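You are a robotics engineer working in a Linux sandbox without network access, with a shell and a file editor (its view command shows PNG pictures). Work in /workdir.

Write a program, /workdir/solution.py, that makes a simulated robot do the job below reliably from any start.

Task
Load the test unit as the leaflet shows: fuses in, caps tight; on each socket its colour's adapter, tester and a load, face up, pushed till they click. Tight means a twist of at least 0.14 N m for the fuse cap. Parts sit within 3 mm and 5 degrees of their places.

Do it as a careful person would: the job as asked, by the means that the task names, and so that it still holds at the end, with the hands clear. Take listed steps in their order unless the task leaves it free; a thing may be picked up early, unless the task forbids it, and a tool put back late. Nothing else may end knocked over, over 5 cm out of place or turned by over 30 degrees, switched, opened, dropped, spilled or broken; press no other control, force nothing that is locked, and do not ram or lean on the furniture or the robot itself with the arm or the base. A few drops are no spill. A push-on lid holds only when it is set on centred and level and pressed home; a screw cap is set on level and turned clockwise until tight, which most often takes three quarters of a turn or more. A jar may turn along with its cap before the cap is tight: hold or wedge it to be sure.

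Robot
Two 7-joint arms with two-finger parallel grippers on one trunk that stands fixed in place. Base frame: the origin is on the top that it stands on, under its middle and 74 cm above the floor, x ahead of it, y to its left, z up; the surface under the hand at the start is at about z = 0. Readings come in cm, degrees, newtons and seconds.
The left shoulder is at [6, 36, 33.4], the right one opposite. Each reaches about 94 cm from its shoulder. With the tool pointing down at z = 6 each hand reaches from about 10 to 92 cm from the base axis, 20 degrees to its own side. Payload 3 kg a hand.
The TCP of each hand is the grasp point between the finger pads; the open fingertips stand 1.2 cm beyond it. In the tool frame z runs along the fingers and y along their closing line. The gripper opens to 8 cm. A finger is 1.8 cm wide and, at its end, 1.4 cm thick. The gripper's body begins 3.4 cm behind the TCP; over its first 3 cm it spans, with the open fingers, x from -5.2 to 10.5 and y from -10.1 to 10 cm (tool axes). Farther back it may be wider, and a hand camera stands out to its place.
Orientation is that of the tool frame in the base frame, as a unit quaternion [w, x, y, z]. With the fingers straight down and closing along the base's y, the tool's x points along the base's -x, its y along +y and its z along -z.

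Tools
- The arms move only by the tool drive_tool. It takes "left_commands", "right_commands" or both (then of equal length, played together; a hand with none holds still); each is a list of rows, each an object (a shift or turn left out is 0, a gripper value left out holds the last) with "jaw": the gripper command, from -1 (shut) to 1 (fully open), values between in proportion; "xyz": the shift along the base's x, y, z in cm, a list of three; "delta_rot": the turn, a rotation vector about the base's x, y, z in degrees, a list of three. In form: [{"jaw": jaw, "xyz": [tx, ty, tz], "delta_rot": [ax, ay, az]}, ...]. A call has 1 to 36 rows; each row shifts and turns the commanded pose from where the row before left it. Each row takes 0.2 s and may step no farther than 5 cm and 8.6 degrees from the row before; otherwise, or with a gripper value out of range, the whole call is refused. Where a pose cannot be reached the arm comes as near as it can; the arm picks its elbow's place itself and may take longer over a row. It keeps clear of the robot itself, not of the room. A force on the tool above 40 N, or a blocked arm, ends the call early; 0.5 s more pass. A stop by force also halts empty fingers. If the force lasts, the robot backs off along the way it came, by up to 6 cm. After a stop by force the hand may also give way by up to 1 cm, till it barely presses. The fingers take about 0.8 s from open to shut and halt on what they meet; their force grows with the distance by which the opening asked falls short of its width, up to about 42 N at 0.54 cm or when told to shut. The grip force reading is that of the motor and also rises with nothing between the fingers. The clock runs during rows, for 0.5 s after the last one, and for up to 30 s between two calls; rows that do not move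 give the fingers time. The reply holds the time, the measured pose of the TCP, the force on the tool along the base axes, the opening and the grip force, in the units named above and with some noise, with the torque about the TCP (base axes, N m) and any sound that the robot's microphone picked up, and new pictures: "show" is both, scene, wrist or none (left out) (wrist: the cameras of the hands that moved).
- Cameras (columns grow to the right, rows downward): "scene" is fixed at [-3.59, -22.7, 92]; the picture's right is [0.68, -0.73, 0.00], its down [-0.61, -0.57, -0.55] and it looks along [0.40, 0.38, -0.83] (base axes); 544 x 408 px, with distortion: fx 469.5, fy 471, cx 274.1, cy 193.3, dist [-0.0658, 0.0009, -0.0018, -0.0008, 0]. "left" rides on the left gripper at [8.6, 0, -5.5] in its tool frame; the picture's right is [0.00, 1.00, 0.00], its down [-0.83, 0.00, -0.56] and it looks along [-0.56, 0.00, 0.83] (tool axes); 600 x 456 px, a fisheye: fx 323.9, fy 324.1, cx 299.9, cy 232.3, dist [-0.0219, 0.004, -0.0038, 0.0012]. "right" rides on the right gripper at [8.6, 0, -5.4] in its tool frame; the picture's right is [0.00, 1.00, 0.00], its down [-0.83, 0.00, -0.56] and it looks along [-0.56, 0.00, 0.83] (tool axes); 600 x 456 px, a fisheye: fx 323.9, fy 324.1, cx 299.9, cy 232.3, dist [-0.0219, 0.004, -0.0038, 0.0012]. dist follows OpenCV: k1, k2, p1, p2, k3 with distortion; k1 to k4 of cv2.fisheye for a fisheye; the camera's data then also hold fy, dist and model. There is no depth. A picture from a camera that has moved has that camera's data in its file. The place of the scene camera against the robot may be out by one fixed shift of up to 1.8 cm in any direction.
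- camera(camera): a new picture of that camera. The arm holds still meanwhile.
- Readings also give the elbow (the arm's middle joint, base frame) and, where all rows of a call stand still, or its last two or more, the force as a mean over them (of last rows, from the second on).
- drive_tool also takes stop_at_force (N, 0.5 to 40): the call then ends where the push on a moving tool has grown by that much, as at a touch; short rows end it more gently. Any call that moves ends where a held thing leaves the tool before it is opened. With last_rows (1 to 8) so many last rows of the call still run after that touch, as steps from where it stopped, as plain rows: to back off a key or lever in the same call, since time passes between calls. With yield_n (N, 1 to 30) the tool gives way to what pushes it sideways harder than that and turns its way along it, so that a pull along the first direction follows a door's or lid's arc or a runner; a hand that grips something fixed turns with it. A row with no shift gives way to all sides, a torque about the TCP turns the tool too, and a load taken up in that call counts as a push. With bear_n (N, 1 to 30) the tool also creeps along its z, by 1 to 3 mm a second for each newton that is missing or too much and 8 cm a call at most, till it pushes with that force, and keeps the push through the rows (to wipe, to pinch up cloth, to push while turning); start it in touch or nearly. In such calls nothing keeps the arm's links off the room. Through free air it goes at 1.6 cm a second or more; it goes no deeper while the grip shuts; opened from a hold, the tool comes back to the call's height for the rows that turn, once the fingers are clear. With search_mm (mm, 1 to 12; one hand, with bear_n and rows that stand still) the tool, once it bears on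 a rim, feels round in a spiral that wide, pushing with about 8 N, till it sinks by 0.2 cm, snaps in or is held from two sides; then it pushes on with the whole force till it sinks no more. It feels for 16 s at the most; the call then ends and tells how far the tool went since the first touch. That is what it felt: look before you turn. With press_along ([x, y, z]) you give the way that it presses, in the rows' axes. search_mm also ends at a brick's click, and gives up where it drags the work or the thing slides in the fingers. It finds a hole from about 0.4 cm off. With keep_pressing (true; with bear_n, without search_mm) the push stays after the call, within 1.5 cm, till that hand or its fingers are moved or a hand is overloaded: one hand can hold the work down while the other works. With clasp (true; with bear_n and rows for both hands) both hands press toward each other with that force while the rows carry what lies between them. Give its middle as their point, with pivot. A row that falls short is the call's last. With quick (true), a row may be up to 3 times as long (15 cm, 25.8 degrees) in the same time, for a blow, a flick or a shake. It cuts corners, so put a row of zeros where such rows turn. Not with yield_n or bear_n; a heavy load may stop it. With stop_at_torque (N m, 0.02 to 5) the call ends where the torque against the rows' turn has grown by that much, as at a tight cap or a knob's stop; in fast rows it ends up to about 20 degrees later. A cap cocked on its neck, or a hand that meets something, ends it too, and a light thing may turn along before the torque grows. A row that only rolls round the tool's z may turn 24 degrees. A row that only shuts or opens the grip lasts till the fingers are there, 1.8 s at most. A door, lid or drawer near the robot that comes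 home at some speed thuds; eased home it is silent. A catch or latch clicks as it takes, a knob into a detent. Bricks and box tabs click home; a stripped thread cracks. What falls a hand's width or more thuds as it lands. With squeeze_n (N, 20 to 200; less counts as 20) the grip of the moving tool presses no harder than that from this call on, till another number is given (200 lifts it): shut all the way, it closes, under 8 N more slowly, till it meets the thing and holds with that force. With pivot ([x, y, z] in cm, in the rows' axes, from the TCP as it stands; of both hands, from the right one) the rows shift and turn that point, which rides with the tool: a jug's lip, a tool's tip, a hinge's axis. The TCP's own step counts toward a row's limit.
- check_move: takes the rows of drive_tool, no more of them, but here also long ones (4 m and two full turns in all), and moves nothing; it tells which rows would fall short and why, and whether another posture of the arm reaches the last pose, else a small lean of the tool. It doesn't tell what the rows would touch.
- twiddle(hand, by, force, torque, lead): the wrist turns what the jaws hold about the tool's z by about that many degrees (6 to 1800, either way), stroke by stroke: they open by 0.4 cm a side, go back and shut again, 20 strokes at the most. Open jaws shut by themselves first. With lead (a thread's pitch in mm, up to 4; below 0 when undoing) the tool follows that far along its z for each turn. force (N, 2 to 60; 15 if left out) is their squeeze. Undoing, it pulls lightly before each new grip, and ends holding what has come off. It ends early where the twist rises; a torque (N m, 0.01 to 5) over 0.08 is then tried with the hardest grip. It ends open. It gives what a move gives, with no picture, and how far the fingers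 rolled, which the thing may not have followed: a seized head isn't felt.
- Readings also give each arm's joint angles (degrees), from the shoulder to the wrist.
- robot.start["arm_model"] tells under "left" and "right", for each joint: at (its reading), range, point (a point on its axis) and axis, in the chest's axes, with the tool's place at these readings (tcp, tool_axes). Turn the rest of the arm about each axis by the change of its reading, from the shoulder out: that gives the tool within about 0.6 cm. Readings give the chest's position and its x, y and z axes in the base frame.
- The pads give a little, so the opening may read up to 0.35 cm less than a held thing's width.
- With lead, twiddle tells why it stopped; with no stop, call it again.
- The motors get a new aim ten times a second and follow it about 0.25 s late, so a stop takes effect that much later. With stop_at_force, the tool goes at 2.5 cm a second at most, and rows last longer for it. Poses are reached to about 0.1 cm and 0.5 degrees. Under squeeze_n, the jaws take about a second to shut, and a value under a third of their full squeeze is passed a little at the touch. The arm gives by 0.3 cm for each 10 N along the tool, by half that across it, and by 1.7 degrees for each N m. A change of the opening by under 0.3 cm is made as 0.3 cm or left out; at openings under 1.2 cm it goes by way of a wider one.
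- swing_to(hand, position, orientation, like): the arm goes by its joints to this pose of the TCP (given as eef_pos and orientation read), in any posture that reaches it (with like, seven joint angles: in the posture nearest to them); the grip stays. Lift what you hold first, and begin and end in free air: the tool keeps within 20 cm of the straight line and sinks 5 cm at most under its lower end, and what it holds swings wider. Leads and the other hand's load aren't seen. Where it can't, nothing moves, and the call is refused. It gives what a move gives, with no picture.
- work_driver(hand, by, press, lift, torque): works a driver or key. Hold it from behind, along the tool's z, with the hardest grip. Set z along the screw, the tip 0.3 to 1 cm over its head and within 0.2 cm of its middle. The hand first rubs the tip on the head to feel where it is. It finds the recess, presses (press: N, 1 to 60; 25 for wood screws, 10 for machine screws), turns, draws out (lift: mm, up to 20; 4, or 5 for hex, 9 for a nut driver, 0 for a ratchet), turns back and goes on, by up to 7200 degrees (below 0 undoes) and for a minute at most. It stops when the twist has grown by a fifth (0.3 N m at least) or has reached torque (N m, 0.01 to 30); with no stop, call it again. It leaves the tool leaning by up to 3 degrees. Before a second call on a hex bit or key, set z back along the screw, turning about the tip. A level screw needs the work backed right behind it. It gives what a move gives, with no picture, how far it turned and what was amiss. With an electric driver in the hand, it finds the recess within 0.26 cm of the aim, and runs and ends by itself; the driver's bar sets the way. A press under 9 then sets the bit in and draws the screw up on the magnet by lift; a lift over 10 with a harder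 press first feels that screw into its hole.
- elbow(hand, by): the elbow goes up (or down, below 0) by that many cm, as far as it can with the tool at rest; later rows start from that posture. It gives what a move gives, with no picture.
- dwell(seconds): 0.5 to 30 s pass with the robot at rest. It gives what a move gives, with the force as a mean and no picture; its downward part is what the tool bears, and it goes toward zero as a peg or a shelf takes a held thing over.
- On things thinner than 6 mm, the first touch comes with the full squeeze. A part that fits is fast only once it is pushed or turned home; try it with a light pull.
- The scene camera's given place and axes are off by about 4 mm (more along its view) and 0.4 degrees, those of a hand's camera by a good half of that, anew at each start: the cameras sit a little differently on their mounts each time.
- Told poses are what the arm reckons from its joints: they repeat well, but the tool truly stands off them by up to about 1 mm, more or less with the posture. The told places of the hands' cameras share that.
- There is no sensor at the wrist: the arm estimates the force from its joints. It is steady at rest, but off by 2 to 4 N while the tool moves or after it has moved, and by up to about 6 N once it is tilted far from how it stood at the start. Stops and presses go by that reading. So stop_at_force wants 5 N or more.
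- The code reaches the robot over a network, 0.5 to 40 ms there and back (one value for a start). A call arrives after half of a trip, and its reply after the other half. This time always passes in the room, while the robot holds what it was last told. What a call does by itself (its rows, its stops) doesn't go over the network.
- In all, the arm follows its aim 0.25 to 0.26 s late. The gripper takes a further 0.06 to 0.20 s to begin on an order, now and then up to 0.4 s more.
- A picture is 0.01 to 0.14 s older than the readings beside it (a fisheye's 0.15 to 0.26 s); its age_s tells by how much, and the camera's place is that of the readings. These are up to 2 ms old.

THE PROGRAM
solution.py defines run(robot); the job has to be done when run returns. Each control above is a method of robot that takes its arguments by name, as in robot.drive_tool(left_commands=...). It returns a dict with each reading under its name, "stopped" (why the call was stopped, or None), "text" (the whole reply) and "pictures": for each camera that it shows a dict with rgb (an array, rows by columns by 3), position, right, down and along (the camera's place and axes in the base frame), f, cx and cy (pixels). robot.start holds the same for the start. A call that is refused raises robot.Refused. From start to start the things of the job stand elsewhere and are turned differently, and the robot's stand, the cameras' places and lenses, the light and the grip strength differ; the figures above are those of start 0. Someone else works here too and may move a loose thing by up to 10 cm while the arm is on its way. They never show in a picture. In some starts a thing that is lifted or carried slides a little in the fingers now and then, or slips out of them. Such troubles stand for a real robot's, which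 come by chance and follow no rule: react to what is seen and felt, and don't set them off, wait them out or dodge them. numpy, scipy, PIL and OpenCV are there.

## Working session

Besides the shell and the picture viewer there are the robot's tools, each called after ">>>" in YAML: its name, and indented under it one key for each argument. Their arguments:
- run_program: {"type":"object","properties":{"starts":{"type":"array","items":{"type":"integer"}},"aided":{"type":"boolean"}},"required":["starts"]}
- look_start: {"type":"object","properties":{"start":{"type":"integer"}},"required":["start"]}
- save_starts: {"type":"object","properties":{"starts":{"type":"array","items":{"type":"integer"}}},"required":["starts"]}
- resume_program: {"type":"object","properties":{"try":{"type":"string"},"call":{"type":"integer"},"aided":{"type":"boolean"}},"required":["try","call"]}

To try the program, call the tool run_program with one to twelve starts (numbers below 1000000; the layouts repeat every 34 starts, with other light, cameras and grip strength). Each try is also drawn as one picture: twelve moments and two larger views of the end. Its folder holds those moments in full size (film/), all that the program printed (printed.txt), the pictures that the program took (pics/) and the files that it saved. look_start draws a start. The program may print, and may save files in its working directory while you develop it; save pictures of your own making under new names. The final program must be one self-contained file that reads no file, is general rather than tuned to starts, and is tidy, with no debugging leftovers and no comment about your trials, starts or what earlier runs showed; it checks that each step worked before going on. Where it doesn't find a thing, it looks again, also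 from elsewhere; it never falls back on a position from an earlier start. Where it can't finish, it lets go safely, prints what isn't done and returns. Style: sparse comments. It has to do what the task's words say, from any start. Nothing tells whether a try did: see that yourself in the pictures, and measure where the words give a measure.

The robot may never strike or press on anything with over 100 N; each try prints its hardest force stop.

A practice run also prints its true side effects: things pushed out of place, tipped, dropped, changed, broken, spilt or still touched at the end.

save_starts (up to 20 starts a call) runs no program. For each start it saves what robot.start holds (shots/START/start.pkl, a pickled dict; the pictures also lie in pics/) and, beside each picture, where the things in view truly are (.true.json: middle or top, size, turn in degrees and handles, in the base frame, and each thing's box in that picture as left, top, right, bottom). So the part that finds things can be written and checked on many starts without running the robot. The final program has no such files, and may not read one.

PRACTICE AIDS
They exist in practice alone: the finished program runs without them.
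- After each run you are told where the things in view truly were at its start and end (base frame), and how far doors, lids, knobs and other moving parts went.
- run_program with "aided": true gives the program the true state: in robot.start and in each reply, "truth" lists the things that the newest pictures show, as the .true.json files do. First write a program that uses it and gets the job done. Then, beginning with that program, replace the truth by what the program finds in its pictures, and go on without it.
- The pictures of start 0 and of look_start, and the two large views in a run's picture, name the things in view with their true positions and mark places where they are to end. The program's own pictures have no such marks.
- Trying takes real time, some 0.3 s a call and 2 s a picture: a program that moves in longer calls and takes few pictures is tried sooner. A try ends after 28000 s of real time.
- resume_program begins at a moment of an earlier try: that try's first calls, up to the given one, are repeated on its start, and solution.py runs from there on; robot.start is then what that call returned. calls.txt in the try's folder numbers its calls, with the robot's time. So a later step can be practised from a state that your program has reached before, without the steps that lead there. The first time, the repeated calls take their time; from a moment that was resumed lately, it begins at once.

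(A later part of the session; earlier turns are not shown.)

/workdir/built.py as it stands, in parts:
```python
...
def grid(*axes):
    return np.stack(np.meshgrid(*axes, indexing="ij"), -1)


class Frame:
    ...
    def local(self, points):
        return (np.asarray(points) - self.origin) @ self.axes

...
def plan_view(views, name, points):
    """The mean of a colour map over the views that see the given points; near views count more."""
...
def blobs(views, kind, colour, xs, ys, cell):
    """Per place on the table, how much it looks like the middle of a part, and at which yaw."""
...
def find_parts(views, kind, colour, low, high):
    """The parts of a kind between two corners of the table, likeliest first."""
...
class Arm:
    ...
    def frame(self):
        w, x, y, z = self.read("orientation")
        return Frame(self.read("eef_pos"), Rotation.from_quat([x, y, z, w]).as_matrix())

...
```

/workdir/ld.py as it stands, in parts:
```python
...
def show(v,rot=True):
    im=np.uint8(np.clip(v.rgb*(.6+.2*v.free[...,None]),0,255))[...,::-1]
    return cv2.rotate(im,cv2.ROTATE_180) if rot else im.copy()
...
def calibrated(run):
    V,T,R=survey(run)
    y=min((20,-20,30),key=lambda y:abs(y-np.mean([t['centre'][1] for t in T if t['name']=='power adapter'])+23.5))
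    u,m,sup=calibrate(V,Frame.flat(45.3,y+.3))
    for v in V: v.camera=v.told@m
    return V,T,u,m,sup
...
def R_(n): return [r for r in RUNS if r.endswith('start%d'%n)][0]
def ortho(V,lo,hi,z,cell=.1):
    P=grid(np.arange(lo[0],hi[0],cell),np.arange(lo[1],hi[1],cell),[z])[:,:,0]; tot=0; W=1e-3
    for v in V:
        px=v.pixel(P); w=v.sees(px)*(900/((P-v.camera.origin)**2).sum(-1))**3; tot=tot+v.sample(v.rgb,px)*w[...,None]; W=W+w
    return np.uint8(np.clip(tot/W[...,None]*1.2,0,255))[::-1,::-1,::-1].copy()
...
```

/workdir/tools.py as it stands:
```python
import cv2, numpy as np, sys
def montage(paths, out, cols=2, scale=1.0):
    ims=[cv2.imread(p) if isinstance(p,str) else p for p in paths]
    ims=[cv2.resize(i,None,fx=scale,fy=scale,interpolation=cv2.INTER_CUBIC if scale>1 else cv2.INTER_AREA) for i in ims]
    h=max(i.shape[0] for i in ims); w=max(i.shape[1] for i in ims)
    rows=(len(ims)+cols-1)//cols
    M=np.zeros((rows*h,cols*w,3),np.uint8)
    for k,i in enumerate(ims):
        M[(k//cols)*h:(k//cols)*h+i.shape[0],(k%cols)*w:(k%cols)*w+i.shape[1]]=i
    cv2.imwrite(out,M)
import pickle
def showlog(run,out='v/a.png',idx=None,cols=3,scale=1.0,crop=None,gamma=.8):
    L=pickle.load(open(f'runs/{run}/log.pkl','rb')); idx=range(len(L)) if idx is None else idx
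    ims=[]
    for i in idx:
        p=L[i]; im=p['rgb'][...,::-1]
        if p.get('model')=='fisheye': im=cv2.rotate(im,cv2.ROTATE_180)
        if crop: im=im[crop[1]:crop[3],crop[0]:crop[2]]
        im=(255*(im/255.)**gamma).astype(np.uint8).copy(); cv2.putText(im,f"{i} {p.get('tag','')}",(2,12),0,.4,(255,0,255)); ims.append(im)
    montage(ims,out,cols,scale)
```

```bash
cd /workdir; grep '^turn\|^shut\|^tw' runs/013_start0/printed.txt | cut -c1-200 | tail -28; for r in 009 010 011 012; do echo == $r; grep -v '^left_\|^right_\|^chest' runs/${r}_start0/printed.txt | cut -c1-230 | tail -22; done
```

```text
turn ([49.7, 23.8, 7.6], 172.0, 0) t 84.3 [49.69, 23.73, 8.69] rot [ 0.12  0.   22.15] F [0.2, -1.0, 1.0] M [0.11, 0.01, 0.11] w 2.71 42.2 |  []
turn ([49.7, 23.8, 7.6], 170.0, 0) t 85.5 [49.69, 23.73, 8.69] rot [ 0.12  0.   19.81] F [0.0, -0.9, 0.5] M [0.11, 0.0, 0.06] w 2.71 41.8 |  []
turn ([49.7, 23.8, 7.6], 168.0, 0) t 86.6 [49.69, 23.73, 8.69] rot [ 0.12  0.   18.06] F [-0.5, -0.8, 0.5] M [0.04, -0.09, 0.04] w 2.71 42.3 |  []
turn ([49.7, 23.8, 7.6], 166.0, 0) t 87.7 [49.69, 23.73, 8.69] rot [ 0.11  0.   16.21] F [-0.8, -0.5, 0.4] M [-0.08, -0.14, 0.04] w 2.71 41.3 |  []
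turn ([49.7, 23.8, 7.6], 164.0, 0) t 88.8 [49.69, 23.73, 8.69] rot [ 0.11  0.   13.78] F [-0.8, -1.2, 1.1] M [0.05, -0.22, -0.01] w 2.71 42.1 |  []
turn ([49.7, 23.8, 7.6], 162.0, 0) t 90.0 [49.68, 23.73, 8.68] rot [ 0.11  0.   11.71] F [-1.5, -1.5, 1.6] M [0.14, -0.2, -0.02] w 2.71 42.3 |  []
turn ([49.7, 23.8, 7.6], 160.0, 0) t 91.1 [49.68, 23.73, 8.68] rot [ 0.11  0.   10.21] F [-0.9, -1.7, 1.4] M [0.18, -0.17, -0.04] w 2.71 41.9 |  []
turn ([49.7, 23.8, 7.6], 158.0, 0) t 92.2 [49.68, 23.73, 8.67] rot [0.11 0.   8.15] F [-0.2, -1.3, 1.3] M [0.11, -0.03, -0.01] w 2.71 42.2 |  []
turn ([49.7, 23.8, 7.6], 156.0, 0) t 93.3 [49.68, 23.73, 8.67] rot [ 0.   -0.23  5.84] F [-0.7, -0.9, 0.8] M [0.1, -0.16, 0.06] w 2.71 42.0 |  []
turn ([49.7, 23.8, 7.6], 154.0, 0) t 94.5 [49.68, 23.73, 8.67] rot [ 0.11 -0.23  3.67] F [-0.5, -1.1, 1.1] M [0.01, -0.11, 0.12] w 2.71 42.0 |  []
turn ([49.7, 23.8, 7.6], 152.0, 0) t 95.6 [49.68, 23.73, 8.67] rot [ 0.11 -0.23  1.95] F [-0.9, -0.7, 1.7] M [-0.08, -0.13, 0.04] w 2.71 42.4 |  []
turn ([49.7, 23.8, 7.6], 150.0, 0) t 96.7 [49.68, 23.73, 8.67] rot [ 0.11 -0.23  0.11] F [-1.2, -0.9, 1.2] M [0.05, -0.2, -0.03] w 2.71 41.7 |  []
turn ([49.7, 23.8, 7.6], 148.0, 0) t 97.9 [49.68, 23.73, 8.67] rot [ 0.11 -0.23 -2.18] F [-0.9, 0.0, 1.0] M [0.03, -0.14, -0.01] w 2.71 42.2 |  []
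turn ([49.7, 23.8, 7.6], 146.0, 0) t 99.0 [49.68, 23.73, 8.67] rot [ 0.11 -0.23 -4.36] F [-1.0, 0.2, 0.9] M [-0.13, -0.16, -0.02] w 2.71 41.9 |  []
turn ([49.7, 23.8, 7.6], 144.0, 0) t 100.1 [49.68, 23.73, 8.67] rot [ 0.11 -0.23 -5.96] F [-1.2, 0.0, 0.7] M [-0.16, -0.23, -0.06] w 2.71 42.3 |  []
turn ([49.7, 23.8, 7.6], 142.0, 0) t 101.2 [49.68, 23.73, 8.67] rot [ 0.11 -0.23 -8.26] F [-1.3, -0.4, 0.3] M [-0.13, -0.34, 0.0] w 2.71 42.2 |  []
turn ([49.7, 23.8, 7.6], 140.0, 0) t 102.4 [49.68, 23.73, 8.67] rot [  0.11  -0.23 -10.33] F [-1.6, 0.5, 0.4] M [-0.2, -0.36, 0.03] w 2.71 42.3 |  []
turn ([49.7, 23.8, 7.6], 138.0, 0) t 103.5 [49.68, 23.73, 8.67] rot [  0.11  -0.23 -12.06] F [-1.4, 0.4, 0.4] M [-0.09, -0.24, 0.01] w 2.71 42.2 |  []
turn ([49.7, 23.8, 7.6], 136.0, 0) t 104.6 [49.68, 23.73, 8.67] rot [  0.11  -0.23 -13.89] F [-0.6, 0.8, 0.5] M [-0.22, -0.17, -0.04] w 2.71 41.9 |  []
turn ([49.7, 23.8, 7.6], 134.0, 0) t 105.8 [49.68, 23.73, 8.67] rot [  0.11  -0.23 -16.1 ] F [-0.6, 0.4, 0.0] M [-0.27, -0.17, 0.07] w 2.71 42.5 |  []
turn ([49.7, 23.8, 7.6], 132.0, 0) t 106.9 [49.68, 23.74, 8.66] rot [  0.12  -0.23 -18.06] F [-0.2, 0.3, -0.3] M [-0.23, -0.07, 0.06] w 2.71 42.5 |  []
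turn ([49.7, 23.8, 7.6], 130.0, 0) t 108.0 [49.68, 23.74, 8.66] rot [  0.12  -0.23 -19.92] F [0.3, 0.0, -0.4] M [-0.14, -0.04, 0.04] w 2.71 41.5 |  []
turn ([49.7, 23.8, 7.6], 128.0, 0) t 109.1 [49.68, 23.74, 8.66] rot [  0.12  -0.23 -22.26] F [0.7, -0.1, -0.4] M [-0.04, 0.02, 0.04] w 2.71 41.9 |  []
turn ([49.7, 23.8, 7.6], 126.0, 0) t 110.3 [49.68, 23.74, 8.66] rot [  0.12  -0.23 -23.9 ] F [0.7, -0.2, 0.5] M [-0.05, 0.03, 0.06] w 2.71 42.0 |  []
turn ([49.7, 23.8, 7.6], 124.0, 0) t 111.4 [49.68, 23.74, 8.66] rot [  0.    -0.23 -26.13] F [0.5, -1.0, 0.5] M [0.03, 0.07, 0.08] w 2.71 41.6 |  []
turn ([49.7, 23.8, 7.6], 122.0, 0) t 112.5 [49.68, 23.74, 8.66] rot [  0.    -0.23 -27.88] F [-0.1, -1.3, 0.5] M [0.11, 0.03, 0.13] w 2.71 42.0 |  []
turn ([49.7, 23.8, 7.6], 120.0, 0) t 113.7 [49.68, 23.74, 8.66] rot [  0.    -0.23 -30.16] F [-0.6, -1.2, 0.9] M [0.08, -0.13, 0.03] w 2.71 42.2 |  []
turn ([49.7, 23.8, 7.6], 118.0, 0) t 114.8 [49.68, 23.74, 8.66] rot [  0.    -0.23 -31.94] F [-0.7, -0.5, 0.5] M [-0.06, -0.1, 0.08] w 2.71 42.1 |  []
== 009
   truth fuse cap [49.8, 23.9, 9.6] -97.0 0
down t 47.7 [49.76, 23.83, 8.98] rot [ 0.    0.23 -0.46] F [-1.3, -0.5, 1.1] M [0.05, -0.04, 0.17] w 2.71 24.8 |  []
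   truth fuse cap [49.8, 23.9, 7.9] -97.0 0
down t 49.2 [49.71, 23.72, 8.72] rot [ 0.11  0.23 -0.46] F [-3.6, -3.1, 1.2] M [0.09, -0.08, 0.21] w 2.71 23.8 | stopped in row 5 (left hand): the force on the tool changed by as much as was asked; the commanded p []
   truth fuse cap [49.7, 23.8, 7.7] -99.0 0
tw t 63.4 [49.72, 23.73, 8.64] rot [  0.23  -0.23 -31.43] F [-1.3, 0.4, -0.4] M [-0.16, -0.18, 0.05] w 4.2 0.0 |  ['fingers rolled: 60.0', 'strokes: 2']
   truth fuse cap [49.7, 23.8, 7.7] -172.0 0
tw t 78.1 [49.71, 23.73, 8.6] rot [  0.36  -0.36 -62.77] F [-0.3, 0.0, -0.2] M [-0.07, -0.12, 0.05] w 4.22 0.1 |  ['fingers rolled: 60.0', 'strokes: 2']
   truth fuse cap [49.7, 23.8, 7.6] 126.0 0
tw t 90.8 [49.7, 23.69, 8.58] rot [  0.74  -1.6  -73.99] F [-0.8, -0.8, 1.6] M [0.01, -0.15, -0.04] w 4.2 0.0 | the twist at the wrist rose to the torque asked for ['fingers rolled: 2.0', 'strokes: 2', 'stopped: the twist at the w
   truth fuse cap [49.7, 23.8, 7.6] 116.0 0
tw t 103.5 [49.71, 23.68, 8.57] rot [  0.12  -2.22 -76.25] F [-1.3, -0.2, 0.8] M [0.0, -0.25, -0.03] w 4.2 0.2 | the twist at the wrist rose to the torque asked for ['fingers rolled: 2.0', 'strokes: 2', 'stopped: the twist at the 
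   truth fuse cap [49.7, 23.8, 7.6] 115.0 0
tw t 116.4 [49.69, 23.71, 8.56] rot [  0.25  -2.78 -86.58] F [-0.8, 0.6, 0.8] M [-0.08, -0.05, 0.15] w 4.22 0.0 | the twist at the wrist rose to the torque asked for ['fingers rolled: 2.0', 'strokes: 2', 'stopped: the twist at the
   truth fuse cap [49.7, 23.8, 7.6] 103.0 0
tw t 128.8 [49.68, 23.78, 8.55] rot [  0.13  -3.18 -89.98] F [-1.2, -0.2, 0.7] M [0.14, -0.14, 0.05] w 4.22 0.0 | the twist at the wrist rose to the torque asked for ['fingers rolled: 2.0', 'strokes: 2', 'stopped: the twist at the
   truth fuse cap [49.7, 23.8, 7.6] 99.0 0
tw t 141.4 [49.68, 23.83, 8.54] rot [ -0.    -3.71 -92.16] F [-0.5, 0.1, 0.4] M [-0.1, 0.07, 0.1] w 4.22 0.1 | the twist at the wrist rose to the torque asked for ['fingers rolled: 1.0', 'strokes: 2', 'stopped: the twist at the wr
   truth fuse cap [49.7, 23.8, 7.6] 97.0 0
tw t 157.6 [49.78, 23.83, 8.62] rot [   1.72   -4.38 -151.67] F [-1.8, -0.4, 0.5] M [-0.06, -0.25, 0.02] w 4.25 0.1 |  ['fingers rolled: 60.0', 'strokes: 3']
   truth fuse cap [49.7, 23.8, 7.6] 38.0 0
   truth fuse cap [49.7, 23.8, 7.6] 38.0 0
== 010
more t 86.5 [49.78, 23.76, 8.72] rot [ 0.    0.   11.36] F [0.0, -0.8, 0.6] M [0.06, 0.04, 0.14] w 2.69 22.6 |  []
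    cap [49.7, 23.8, 7.7] -123.0 0
more t 87.7 [49.78, 23.76, 8.72] rot [ 0.    0.   10.44] F [-0.3, -0.2, 0.4] M [-0.02, 0.0, 0.13] w 2.69 22.5 |  []
    cap [49.7, 23.8, 7.7] -125.0 0
more t 88.8 [49.78, 23.75, 8.72] rot [0.   0.   9.52] F [0.0, -0.4, 0.9] M [0.02, 0.01, 0.09] w 2.69 22.9 |  []
    cap [49.7, 23.8, 7.7] -125.0 0
more t 89.9 [49.78, 23.75, 8.72] rot [0.   0.   8.49] F [-0.7, -0.4, 1.2] M [0.05, -0.08, 0.03] w 2.69 22.6 |  []
    cap [49.7, 23.8, 7.7] -126.0 0
more t 91.0 [49.78, 23.75, 8.72] rot [0.   0.   7.22] F [-1.0, -1.0, 0.9] M [0.1, -0.13, 0.0] w 2.69 22.6 |  []
    cap [49.7, 23.8, 7.7] -128.0 0
more t 92.2 [49.78, 23.75, 8.72] rot [0.   0.   6.42] F [-0.7, -1.0, 1.4] M [0.05, -0.08, 0.02] w 2.69 22.7 |  []
    cap [49.7, 23.8, 7.7] -129.0 0
more t 93.3 [49.78, 23.75, 8.72] rot [0.   0.   5.39] F [-0.6, -0.9, 1.5] M [0.06, -0.13, 0.06] w 2.69 22.5 |  []
    cap [49.7, 23.8, 7.7] -130.0 0
more t 94.4 [49.78, 23.75, 8.72] rot [0.   0.   4.36] F [-1.2, -1.0, 1.2] M [0.06, -0.16, 0.08] w 2.69 22.5 |  []
    cap [49.7, 23.8, 7.7] -131.0 0
more t 95.6 [49.78, 23.75, 8.72] rot [0.   0.   3.55] F [-1.3, -0.7, 1.4] M [-0.01, -0.19, 0.05] w 2.69 22.3 |  []
    cap [49.7, 23.8, 7.7] -131.0 0
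more t 96.7 [49.78, 23.74, 8.72] rot [0.   0.   2.52] F [-1.2, -1.1, 1.2] M [0.1, -0.22, 0.01] w 2.69 22.6 |  []
    cap [49.7, 23.8, 7.7] -132.0 0
more t 97.8 [49.78, 23.74, 8.72] rot [0.   0.   1.49] F [-0.9, -0.6, 1.3] M [0.1, -0.12, 0.03] w 2.69 22.5 |  []
    cap [49.7, 23.8, 7.7] -133.0 0
== 011
turn ([49.7, 23.8, 7.5], 98.0, 0) t 156.6 [49.62, 23.7, 8.82] rot [ 0.34  0.11 12.06] F [-9.2, 11.4, 1.8] M [0.12, -0.23, 0.06] w 2.74 20.4 |  []
turn ([49.7, 23.8, 7.5], 92.0, 0) t 157.3 [49.62, 23.71, 8.82] rot [0.34 0.23 6.07] F [-9.3, 11.0, 0.5] M [0.07, -0.12, 0.07] w 2.74 20.5 |  []
turn ([49.7, 23.8, 7.5], 86.0, 0) t 158.0 [49.63, 23.72, 8.82] rot [0.23 0.23 0.23] F [-9.4, 12.1, 1.0] M [0.14, -0.1, 0.1] w 2.74 21.0 |  []
turn ([49.7, 23.8, 7.5], 80.0, 0) t 158.8 [49.64, 23.72, 8.82] rot [ 0.11  0.34 -5.84] F [-9.3, 10.9, 0.8] M [0.07, -0.15, 0.01] w 2.74 20.4 |  []
turn ([49.7, 23.8, 7.5], 69.0, 0) t 159.5 [49.76, 23.7, 8.79] rot [  0.23   0.   -11.93] F [-5.1, 10.7, 0.3] M [0.17, -0.08, 0.08] w 2.74 19.4 |  []
turn ([49.7, 23.8, 7.5], 62.0, 0) t 160.2 [49.78, 23.7, 8.79] rot [  0.12   0.   -17.95] F [-2.7, 10.9, -0.8] M [0.11, -0.02, -0.01] w 2.71 19.6 |  []
turn ([49.7, 23.8, 7.4], 56.0, 0) t 160.9 [49.78, 23.68, 8.79] rot [  0.12   0.12 -23.9 ] F [-3.3, 11.0, -0.1] M [0.04, 0.04, 0.1] w 2.71 19.3 |  []
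turn ([49.7, 23.8, 7.4], 50.0, 0) t 161.7 [49.77, 23.68, 8.79] rot [  0.12   0.12 -30.02] F [-3.7, 10.5, -0.4] M [0.24, -0.07, 0.03] w 2.71 18.7 |  []
turn ([49.7, 23.8, 7.4], 44.0, 0) t 162.5 [49.77, 23.67, 8.79] rot [  0.     0.23 -36.  ] F [-4.1, 10.8, -0.7] M [0.16, -0.11, 0.13] w 2.71 19.7 |  []
shut t 168.1 [49.55, 23.61, 8.79] rot [ 0.23  0.   35.64] F [-7.0, 8.9, 1.4] M [0.13, -0.2, 0.06] w 2.71 20.0 |  []
turn ([49.7, 23.8, 7.4], 40.0, 0) t 168.8 [49.54, 23.63, 8.79] rot [ 0.12  0.   30.27] F [-7.1, 9.0, 1.8] M [0.2, -0.04, -0.02] w 2.71 20.2 |  []
turn ([49.7, 23.8, 7.4], 34.0, 0) t 169.6 [49.53, 23.64, 8.78] rot [ 0.35  0.   24.13] F [-10.5, 12.0, 0.8] M [0.09, -0.19, 0.06] w 2.71 19.7 |  []
turn ([49.7, 23.8, 7.4], 28.0, 0) t 170.3 [49.52, 23.66, 8.78] rot [ 0.23  0.12 17.95] F [-9.4, 11.8, 2.2] M [0.09, -0.18, 0.0] w 2.71 20.2 |  []
turn ([49.7, 23.8, 7.4], 22.0, 0) t 171.0 [49.53, 23.69, 8.8] rot [ 0.23  0.11 12.29] F [-8.9, 11.7, 2.1] M [0.16, -0.11, 0.04] w 2.71 20.4 |  []
turn ([49.7, 23.8, 7.4], 16.0, 0) t 171.7 [49.52, 23.71, 8.8] rot [0.23 0.11 6.19] F [-8.9, 10.6, 2.0] M [0.21, -0.19, -0.01] w 2.71 20.3 |  []
turn ([49.7, 23.8, 7.4], 10.0, 0) t 172.5 [49.52, 23.73, 8.79] rot [0.23 0.23 0.23] F [-8.7, 11.5, 2.0] M [0.18, -0.14, 0.0] w 2.71 19.8 |  []
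turn ([49.7, 23.8, 7.4], 4.0, 0) t 173.2 [49.55, 23.73, 8.79] rot [ 0.23  0.34 -5.96] F [-12.1, 12.3, 2.1] M [0.21, -0.3, 0.07] w 2.71 19.9 |  []
turn ([49.7, 23.8, 7.4], -1.0, 0) t 173.9 [49.55, 23.74, 8.79] rot [  0.23   0.34 -11.59] F [-10.7, 13.5, 2.3] M [0.07, -0.08, 0.06] w 2.71 20.7 |  []
turn ([49.7, 23.8, 7.4], -8.0, 0) t 174.7 [49.56, 23.76, 8.79] rot [  0.35   0.35 -17.95] F [-11.1, 12.7, 2.5] M [0.08, -0.16, 0.05] w 2.71 20.4 |  []
turn ([49.7, 23.8, 7.4], -13.0, 0) t 175.4 [49.57, 23.78, 8.79] rot [  0.23   0.35 -23.9 ] F [-8.6, 15.9, 2.3] M [0.29, -0.14, 0.16] w 2.69 20.0 |  []
turn ([49.7, 23.8, 7.4], -19.0, 0) t 176.1 [49.57, 23.79, 8.77] rot [  0.     0.23 -29.91] F [-8.1, 15.4, 1.7] M [0.19, -0.06, 0.03] w 2.69 20.1 |  []
turn ([49.7, 23.8, 7.4], -25.0, 0) t 176.8 [49.59, 23.8, 8.77] rot [  0.12   0.23 -35.75] F [-8.9, 14.0, 1.2] M [0.38, -0.12, 0.09] w 2.69 19.6 |  []
== 012
turn ([49.7, 23.8, 7.3], -56.0, 0) t 258.8 [49.76, 23.75, 8.79] rot [ 0.23  0.   -5.96] F [2.8, -2.1, -0.1] M [0.0, 0.11, 0.0] w 2.71 20.3 |  []
turn ([49.7, 23.8, 7.2], -62.0, 0) t 259.5 [49.76, 23.74, 8.79] rot [  0.11   0.   -11.93] F [1.6, -3.0, 0.7] M [-0.15, 0.09, -0.05] w 2.71 19.9 |  []
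turn ([49.7, 23.8, 7.2], -68.0, 0) t 260.2 [49.76, 23.73, 8.78] rot [  0.12  -0.12 -17.95] F [2.9, -2.5, 0.5] M [0.01, 0.16, 0.08] w 2.71 20.3 |  []
turn ([49.7, 23.8, 7.2], -74.0, 0) t 260.9 [49.76, 23.73, 8.78] rot [  0.12  -0.12 -23.9 ] F [-0.1, -5.8, 1.1] M [-0.09, 0.12, 0.09] w 2.71 19.6 |  []
turn ([49.7, 23.8, 7.2], -79.0, 0) t 261.7 [49.75, 23.73, 8.78] rot [  0.    -0.12 -30.02] F [-0.6, -4.6, 0.6] M [-0.04, 0.03, 0.1] w 2.71 20.0 |  []
turn ([49.7, 23.8, 7.2], -82.0, 0) t 262.4 [49.71, 23.75, 8.78] rot [ -0.12  -0.12 -35.64] F [-1.4, -4.0, 0.6] M [0.06, -0.1, 0.21] w 2.69 19.5 |  []
open t 263.3 [49.74, 23.87, 8.77] rot [ -0.23  -0.12 -36.22] F [-2.0, -0.9, 0.0] M [0.04, -0.22, 0.05] w 3.79 0.1 |  []
back t 265.8 [49.73, 23.77, 8.72] rot [ 0.23  0.35 36.47] F [0.1, 0.7, 0.7] M [-0.16, 0.04, 0.03] w 3.79 0.0 |  []
[17.2, 13.1, -1.4, 145.7, 0.8, 21.7, 51.6] [20.59, 31.7, 62.31]
shut t 267.4 [49.75, 23.74, 8.72] rot [ 0.23  0.35 36.11] F [0.2, 0.3, 0.6] M [-0.16, 0.03, 0.02] w 2.74 20.8 |  []
turn ([49.7, 23.8, 7.2], -87.0, 0) t 268.1 [49.75, 23.74, 8.72] rot [ 0.23  0.35 30.38] F [-1.0, 0.2, 0.9] M [-0.19, -0.04, 0.04] w 2.74 20.6 |  []
turn ([49.7, 23.8, 7.2], -87.0, 0) t 268.8 [49.76, 23.73, 8.72] rot [ 0.12  0.35 24.35] F [-1.4, 0.1, 0.9] M [-0.14, -0.04, 0.02] w 2.71 19.8 |  []
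turn ([49.7, 23.8, 7.2], -87.0, 0) t 269.6 [49.77, 23.73, 8.72] rot [ 0.12  0.23 18.3 ] F [-0.7, -0.9, -0.6] M [0.0, -0.04, 0.2] w 2.69 18.3 |  []
turn ([49.7, 23.8, 7.2], -92.0, 0) t 270.3 [49.77, 23.73, 8.71] rot [ 0.23  0.23 12.63] F [-1.0, -0.3, 0.0] M [0.01, 0.02, 0.33] w 2.69 17.9 |  []
turn ([49.7, 23.8, 7.2], -98.0, 0) t 271.0 [49.77, 23.72, 8.71] rot [0.23 0.23 6.77] F [-0.6, -0.3, 0.5] M [-0.06, -0.08, 0.37] w 2.69 18.5 |  []
turn ([49.7, 23.8, 7.2], -99.0, 0) t 271.7 [49.81, 23.71, 8.72] rot [0.11 0.11 0.8 ] F [3.8, -2.3, 0.5] M [-0.06, -0.02, 0.38] w 2.71 19.6 |  []
turn ([49.7, 23.8, 7.2], -99.0, 0) t 272.5 [49.68, 23.74, 8.73] rot [ 0.34  0.23 -5.5 ] F [-0.1, -0.3, 0.3] M [0.15, -0.04, 0.2] w 2.74 20.5 |  []
turn ([49.7, 23.8, 7.2], -99.0, 0) t 273.2 [49.68, 23.74, 8.73] rot [  0.23   0.23 -11.36] F [0.1, -0.6, -0.2] M [0.04, 0.0, 0.13] w 2.74 20.7 |  []
turn ([49.7, 23.8, 7.2], -98.0, 0) t 273.9 [49.68, 23.74, 8.73] rot [  0.23   0.12 -17.83] F [-0.5, 0.6, 0.1] M [-0.05, -0.03, 0.03] w 2.71 19.3 |  []
turn ([49.7, 23.8, 7.2], -99.0, 0) t 274.6 [49.71, 23.74, 8.73] rot [  0.23   0.   -23.43] F [1.3, -1.7, -0.3] M [0.04, 0.01, 0.25] w 2.69 18.4 |  []
turn ([49.7, 23.8, 7.2], -99.0, 0) t 275.4 [49.7, 23.74, 8.73] rot [  0.12   0.12 -29.32] F [-0.4, -0.7, 0.3] M [0.0, -0.01, 0.3] w 2.71 19.7 |  []
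turn ([49.7, 23.8, 7.2], -99.0, 0) t 276.1 [49.71, 23.74, 8.73] rot [  0.     0.12 -35.38] F [-0.6, -1.6, 1.2] M [0.08, 0.07, 0.17] w 2.74 20.3 |  []
```

```bash
cd /workdir; for r in 014 015 016 017 018; do echo == $r; grep -v '^left_\|^right_\|^chest' runs/${r}_start0/printed.txt | cut -c1-210 | tail -14; done; cat e2.py
```

```text
== 014
turn ([49.7, 23.8, 7.2], -99.0, 0) t 315.5 [49.72, 23.99, 8.84] rot [-1.48 -0.62 77.33] F [-1.0, 5.0, 3.3] M [0.06, 0.4, 0.34] w 2.69 41.7 |  []
turn ([49.7, 23.8, 7.2], -99.0, 0) t 316.6 [49.73, 23.93, 8.84] rot [-1.23 -0.25 73.9 ] F [0.2, 5.6, 0.3] M [-0.07, -0.5, 0.37] w 2.66 41.7 |  []
turn ([49.7, 23.8, 7.2], -99.0, 0) t 317.7 [49.72, 23.87, 8.82] rot [-0.86  0.12 70.78] F [1.1, 1.9, 0.0] M [0.07, -0.09, 0.38] w 2.64 42.3 |  []
turn ([49.7, 23.8, 7.2], -99.0, 0) t 318.8 [49.71, 23.83, 8.82] rot [-0.85 -0.12 67.98] F [2.0, 2.7, 0.4] M [-0.03, 0.15, 0.33] w 2.64 41.7 |  []
turn ([49.7, 23.8, 7.2], -99.0, 0) t 320.0 [49.71, 23.81, 8.84] rot [-0.85  0.   65.41] F [-0.6, -0.6, 0.8] M [0.21, 0.23, 0.52] w 2.64 42.2 |  []
turn ([49.7, 23.8, 7.2], -99.0, 0) t 321.1 [49.72, 23.82, 8.85] rot [-1.08 -0.12 62.42] F [-0.7, -0.8, 1.6] M [0.19, 0.12, 0.55] w 2.66 42.1 |  []
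turn ([49.7, 23.8, 7.2], -99.0, 0) t 322.2 [49.71, 23.78, 8.85] rot [-0.96  0.   59.43] F [-0.2, -1.1, 1.6] M [0.2, 0.2, 0.4] w 2.66 42.3 |  []
turn ([49.7, 23.8, 7.2], -99.0, 0) t 323.4 [49.71, 23.78, 8.85] rot [-0.72  0.36 56.1 ] F [0.1, -0.5, 0.3] M [0.11, 0.23, 0.41] w 2.69 42.2 |  []
turn ([49.7, 23.8, 7.2], -99.0, 0) t 324.5 [49.72, 23.79, 8.85] rot [-1.07  0.36 53.33] F [-0.1, -0.5, 0.3] M [0.03, 0.29, 0.45] w 2.69 41.3 |  []
turn ([49.7, 23.8, 7.2], -99.0, 0) t 325.6 [49.72, 23.8, 8.85] rot [-1.07  0.24 50.31] F [0.1, -1.6, 0.7] M [0.26, 0.31, 0.34] w 2.69 42.0 |  []
turn ([49.7, 23.8, 7.2], -99.0, 0) t 326.7 [49.74, 23.81, 8.85] rot [-0.94  0.35 47.18] F [1.0, -1.1, 1.1] M [0.24, 0.21, 0.26] w 2.69 41.7 |  []
turn ([49.7, 23.8, 7.2], -99.0, 0) t 327.9 [49.72, 23.79, 8.84] rot [-1.06  0.47 44.05] F [0.5, -2.2, 1.4] M [0.37, 0.24, 0.31] w 2.66 42.1 |  []
turn ([49.7, 23.8, 7.2], -99.0, 0) t 329.0 [49.74, 23.8, 8.85] rot [-0.82  0.23 40.86] F [2.8, -4.2, 1.2] M [0.39, 0.2, 0.25] w 2.66 41.5 |  []
turn ([49.7, 23.8, 7.2], -99.0, 0) t 330.1 [49.71, 23.77, 8.85] rot [-1.05  0.23 38.07] F [2.6, -4.5, 0.7] M [0.44, 0.23, 0.38] w 2.66 41.7 |  []
== 015
push t 19.7 [40.33, 31.29, 3.51] rot [ 0.    0.11 -0.23] F [0.4, -0.6, 0.1] M [0.05, 0.14, 0.05] w 4.37 41.8 |  []
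      truth power adapter [41.6, 31.4, 3.0] -89.0 80
push t 20.9 [40.38, 31.29, 3.49] rot [ 0.    0.23 -0.23] F [-3.1, -0.8, -0.1] M [0.01, 0.1, 0.02] w 4.37 42.0 |  []
      truth power adapter [41.7, 31.4, 2.9] -89.0 80
push t 22.0 [40.38, 31.3, 3.48] rot [ 0.    0.34 -0.34] F [-10.0, -1.1, 2.0] M [0.02, 0.07, -0.04] w 4.37 42.0 |  []
      truth power adapter [41.7, 31.4, 2.9] -90.0 80
push t 23.1 [40.39, 31.33, 3.5] rot [-0.11  0.46 -0.34] F [-20.1, -1.3, 3.9] M [0.06, 0.03, -0.15] w 4.37 42.1 |  []
      truth power adapter [41.7, 31.4, 2.9] -90.0 80
push t 24.2 [40.4, 31.34, 3.5] rot [-0.11  0.57 -0.46] F [-25.0, -1.9, 5.1] M [0.04, 0.04, -0.18] w 4.37 42.0 |  []
      truth power adapter [41.7, 31.4, 2.9] -90.0 80
push t 25.4 [40.41, 31.34, 3.5] rot [ 0.    0.69 -0.46] F [-32.7, -1.0, 6.6] M [0.07, 0.04, -0.12] w 4.37 41.9 |  []
      truth power adapter [41.7, 31.4, 2.9] -90.0 79
      truth power adapter [41.2, 31.9, 1.4] -91.0 90
      truth power adapter [41.2, 31.9, 1.4] -91.0 90
== 016
push t 56.5 [32.88, 14.26, 3.46] rot [-0.11  0.   -0.23] F [-1.0, -0.9, 0.3] M [-0.08, -0.2, 0.01] w 0.0 32.1 |  []
      truth power adapter [38.0, 39.8, 1.6] -85.0 90
push t 57.7 [33.02, 14.26, 3.43] rot [-0.11  0.   -0.23] F [-1.1, -0.8, -0.1] M [-0.1, -0.15, -0.02] w 0.0 31.9 |  []
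      truth power adapter [38.0, 39.8, 1.6] -85.0 90
push t 58.8 [33.25, 14.25, 3.49] rot [-0.11  0.   -0.23] F [-0.7, -1.3, 0.1] M [-0.06, -0.11, 0.01] w 0.0 31.1 |  []
      truth power adapter [38.0, 39.8, 1.6] -85.0 90
push t 59.9 [33.38, 14.22, 3.5] rot [-0.11  0.   -0.23] F [-0.8, -1.1, 0.5] M [-0.08, -0.08, -0.03] w 0.0 31.9 |  []
      truth power adapter [38.0, 39.8, 1.6] -85.0 90
push t 61.0 [33.64, 14.26, 3.49] rot [-0.11  0.   -0.23] F [-1.0, -0.2, -0.2] M [-0.12, -0.15, 0.02] w 0.0 31.4 |  []
      truth power adapter [38.0, 39.8, 1.6] -85.0 90
push t 62.2 [33.79, 14.26, 3.48] rot [-0.11  0.   -0.23] F [-1.1, 0.1, -0.3] M [-0.14, -0.18, -0.02] w 0.0 31.4 |  []
      truth power adapter [38.0, 39.8, 1.6] -85.0 90
      truth power adapter [38.0, 39.8, 1.6] -85.0 90
      truth power adapter [38.0, 39.8, 1.6] -85.0 90
== 017
time: 33.3
left joints allow a turn about the tool's z of: [260.0, -110.0]
stops so far: 1, the hardest at 40 N
time: 35.2
left hand out of reach, approached as far as the arm can: row 4 (row 4: joint 4 at its end (1 is at the shoulder); short by 2.0 cm and 0.0 degrees)
left joints allow a turn about the tool's z of: [190.0, -130.0]
stops so far: 1, the hardest at 40 N
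time: 36.3
left joints allow a turn about the tool's z of: [190.0, -130.0]
stops so far: 1, the hardest at 40 N
== 018
push t 63.7 [41.47, 23.78, 3.55] rot [ 0.   -0.11 -0.23] F [-16.9, -1.6, 6.0] M [-0.28, -0.28, 0.02] w 4.37 42.2 |  []
      truth power adapter [42.8, 23.8, 3.2] -90.0 90
push t 64.8 [41.68, 23.75, 3.55] rot [ 0.   -0.11 -0.11] F [-14.2, -0.8, 5.6] M [-0.31, -0.22, 0.12] w 4.37 42.3 |  []
      truth power adapter [43.1, 23.8, 3.2] -90.0 90
push t 66.0 [41.9, 23.75, 3.56] rot [0.   0.23 0.  ] F [-15.3, -0.8, 4.3] M [-0.3, -0.05, 0.13] w 4.37 42.5 |  ['heard: snap']
      truth power adapter [43.3, 23.8, 3.2] -90.0 90
push t 67.1 [41.91, 23.75, 3.56] rot [0.   0.23 0.  ] F [-20.4, -0.9, 5.7] M [-0.32, -0.08, 0.17] w 4.37 42.2 |  []
      truth power adapter [43.3, 23.8, 3.2] -90.0 90
push t 68.2 [41.91, 23.75, 3.56] rot [0.11 0.23 0.11] F [-25.3, -0.5, 9.9] M [-0.33, -0.12, 0.2] w 4.37 42.4 |  []
      truth power adapter [43.3, 23.8, 3.2] -90.0 90
push t 69.3 [41.91, 23.75, 3.56] rot [0.11 0.46 0.  ] F [-30.8, -2.9, 8.9] M [-0.34, -0.16, 0.24] w 4.37 42.0 |  []
      truth power adapter [43.3, 23.8, 3.2] -90.0 90
      truth power adapter [43.3, 23.8, 3.2] -90.0 90
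      truth power adapter [43.3, 23.8, 3.2] -90.0 90
SURVEY = [(-5, -30, 32, 30, 20), (-22, -28, 32, 15, 24), (-22, -9, 32, 0, 24), (-5, -14, 27, 65, 12), (-5, -6, 32, 0, 20),
          (-5, 14, 27, -65, 12), (-22, 9, 32, 0, 24), (-22, 28, 32, -15, 24), (-5, 30, 32, -30, 20)]
def eye(unit,x,y,z,yaw,pitch):
    yaw+=unit.yaw
    return np.r_[unit((x,y,z))-Frame.tool((0,0,0,yaw,pitch))(CAMERA_IN_TOOL),yaw,pitch]
def run(robot):
    robot=Recorder(robot)
    sc,unit=find_unit([View(p) for p in robot.start['pictures'].values()])
    arms=sorted((Arm(robot,s) for s in ('left','right')),key=lambda a:np.linalg.norm(a.shoulder-unit.origin[:2]))
    arm,idle=arms
    out=np.sign(idle.shoulder[1])
    for a in (idle,arm):
        r,b,z,roll,p=a.polar(a.pose)
        way=[np.r_[a.shoulder+min(r,42)*turn('z',b)[:2,0],35,0,0]]
        if a is idle: way+=a.arc(way[0],np.r_[a.shoulder+36*turn('z',35*out)[:2,0],38,0,0])
        a.move(*way)
    for v in SURVEY:
        arm.move(*arm.arc(arm.pose,eye(unit,*v)),rest=1); arm.look()
    uy=round(unit.origin[1]/10)*10
    G={'cartridge fuse':(3.4,2.6,20,0),'fuse cap':(2.4,4.4,42,0),'power adapter':(2.1,5.8,200,1.6),'usb tester':(1.4,4,200,1.4),'load resistor':(1.5,4.2,200,1.0)}
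    def T(i): return robot.last['truth'][i]
    def st(i): t=T(i); return '%s yaw %s tilt %s'%(t['centre'],t['yaw'],t['tilt'])
    def rel(i):
        t=T(i); return 'rel %s tilt %s w %.2f'%(arm.frame.local(t['centre']),t['tilt'],arm.read('grip_width'))
    tr=robot.last['truth']; todo=[]
    for name,(z,w,sq,back) in G.items():
        c=[]
        for i,t in enumerate(tr):
            if t['name']!=name: continue
            yaw=t['yaw']+90 if back else 0
            if arm.reaches(np.r_[t['centre'][:2],13,yaw,0]) and t['centre'][0]<40 and t['centre'][0]>15:
                c.append((min(np.linalg.norm(np.subtract(u['centre'],t['centre'])[:2]) for u in tr if u is not t),i))
        todo+=[i for d,i in sorted(c)[::-1][:2 if name in('cartridge fuse',) else 1]]
    for i in todo:
        name=T(i)['name']; z,w,sq,back=G[name]
        for k in range(3):
            t=T(i); yaw=wrap(t['yaw']+90) if back else 0
            g=np.r_[np.array(t['centre'][:2])-turn('z',yaw)[:2,0]*back,z,yaw,0]; up=lambda g,z:np.r_[g[:2],z,g[3:]]
            if not arm.reaches(up(g,13)): break
            arm.move(up(arm.pose,max(13,arm.pose[2])),*arm.arc(up(arm.pose,max(13,arm.pose[2])),up(g,13)),opening=w,rest=1)
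            if T(i)['centre']!=t['centre']: print('MOVED at 13',name,t['centre'],st(i)); continue
            arm.look()
            arm.move(up(g,6.3),rest=1)
            arm.look()
            if T(i)['centre']!=t['centre']: print('MOVED at 6',name,t['centre'],st(i)); continue
            s=arm.move(g,stop_at_force=8)
            if T(i)['centre']!=t['centre']: print('MOVED at grasp',name,t['centre'],st(i),s); continue
            break
        else: continue
        if not arm.reaches(up(g,13)): continue
        arm.send([{'jaw':-1}],squeeze_n=sq); arm.look(); line=[name,st(i),rel(i)]; r0=arm.frame.local(T(i)['centre'])
        over=np.r_[46,uy+3.75,13,0,0]
        lost=False
        for way in (lambda:[up(g,13)],lambda:arm.arc(arm.pose,over),lambda:arm.arc(arm.pose,up(g,13)),lambda:[up(g,z+1)]):
            s=arm.move(*way(),rest=1); line.append(rel(i)); 
            if np.linalg.norm(arm.frame.local(T(i)['centre'])-r0)>.17 or s: line.append('<<SLID %s at %s'%(s,arm.frame.origin)); arm.look()
            elif len(line)==5: arm.look()
            if np.linalg.norm(arm.frame.local(T(i)['centre'])-r0)>2.5: lost=True; break
        if not lost: arm.move(g,stop_at_force=7)
        arm.send([{'jaw':w/4-1}]); arm.move(up(arm.pose,14),rest=1); line.append(st(i))
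        if lost: arm.look()
        print(' | '.join(line) if any('SLID' in l for l in line) else ' | '.join([line[0],line[1],line[2],line[-1]]))
```

```bash
cd /workdir; cat > t10.py <<'E'
from ld import *
V,T,u,m,s=calibrated(R_(17)); print([t['centre'] for t in T if t['name']=='fuse cap'],u.origin)
lo,hi=u.origin[:2]+(-10,-10),u.origin[:2]+(10,10); cell=.25
xs,ys=(np.arange(a,b,cell) for a,b in zip(lo,hi))
st,_=blobs(V,'cap',None,xs,ys,cell)
ims=[cv2.resize(np.uint8(np.dstack([a.clip(0,1)*255]*3))[::-1,::-1],None,fx=5,fy=5,interpolation=0) for a in [plan_view(V,'dark',grid(xs,ys,[z])[:,:,0]) for z in(.6,2.6)]+[st*2]]
ims.append(ortho(V,lo,hi,2.7,.05))
ims+= [show(V[i]) for i in(1,2,3,4,5,6)]
montage(ims,'v/a.png',4)
for p in find_parts(V,'cap',None,lo,hi)[:5]: print(u.local(p.frame.origin),p.score)
E
python3 t10.py
```

```text
[[42.9, -21.3, 1.4], [29.9, -22.2, 1.4], [15.9, -55.7, 1.4]] [ 45.05 -19.85   0.  ]
[-2.02 -2.5  -0.03] 0.36828706
[ 1.3  -7.05  0.02] 0.29415476
[ 2.2   6.97 -0.04] 0.2728395
[7.16 9.8  0.03] 0.19646986
[  6.94 -10.03   0.  ] 0.18095848
```

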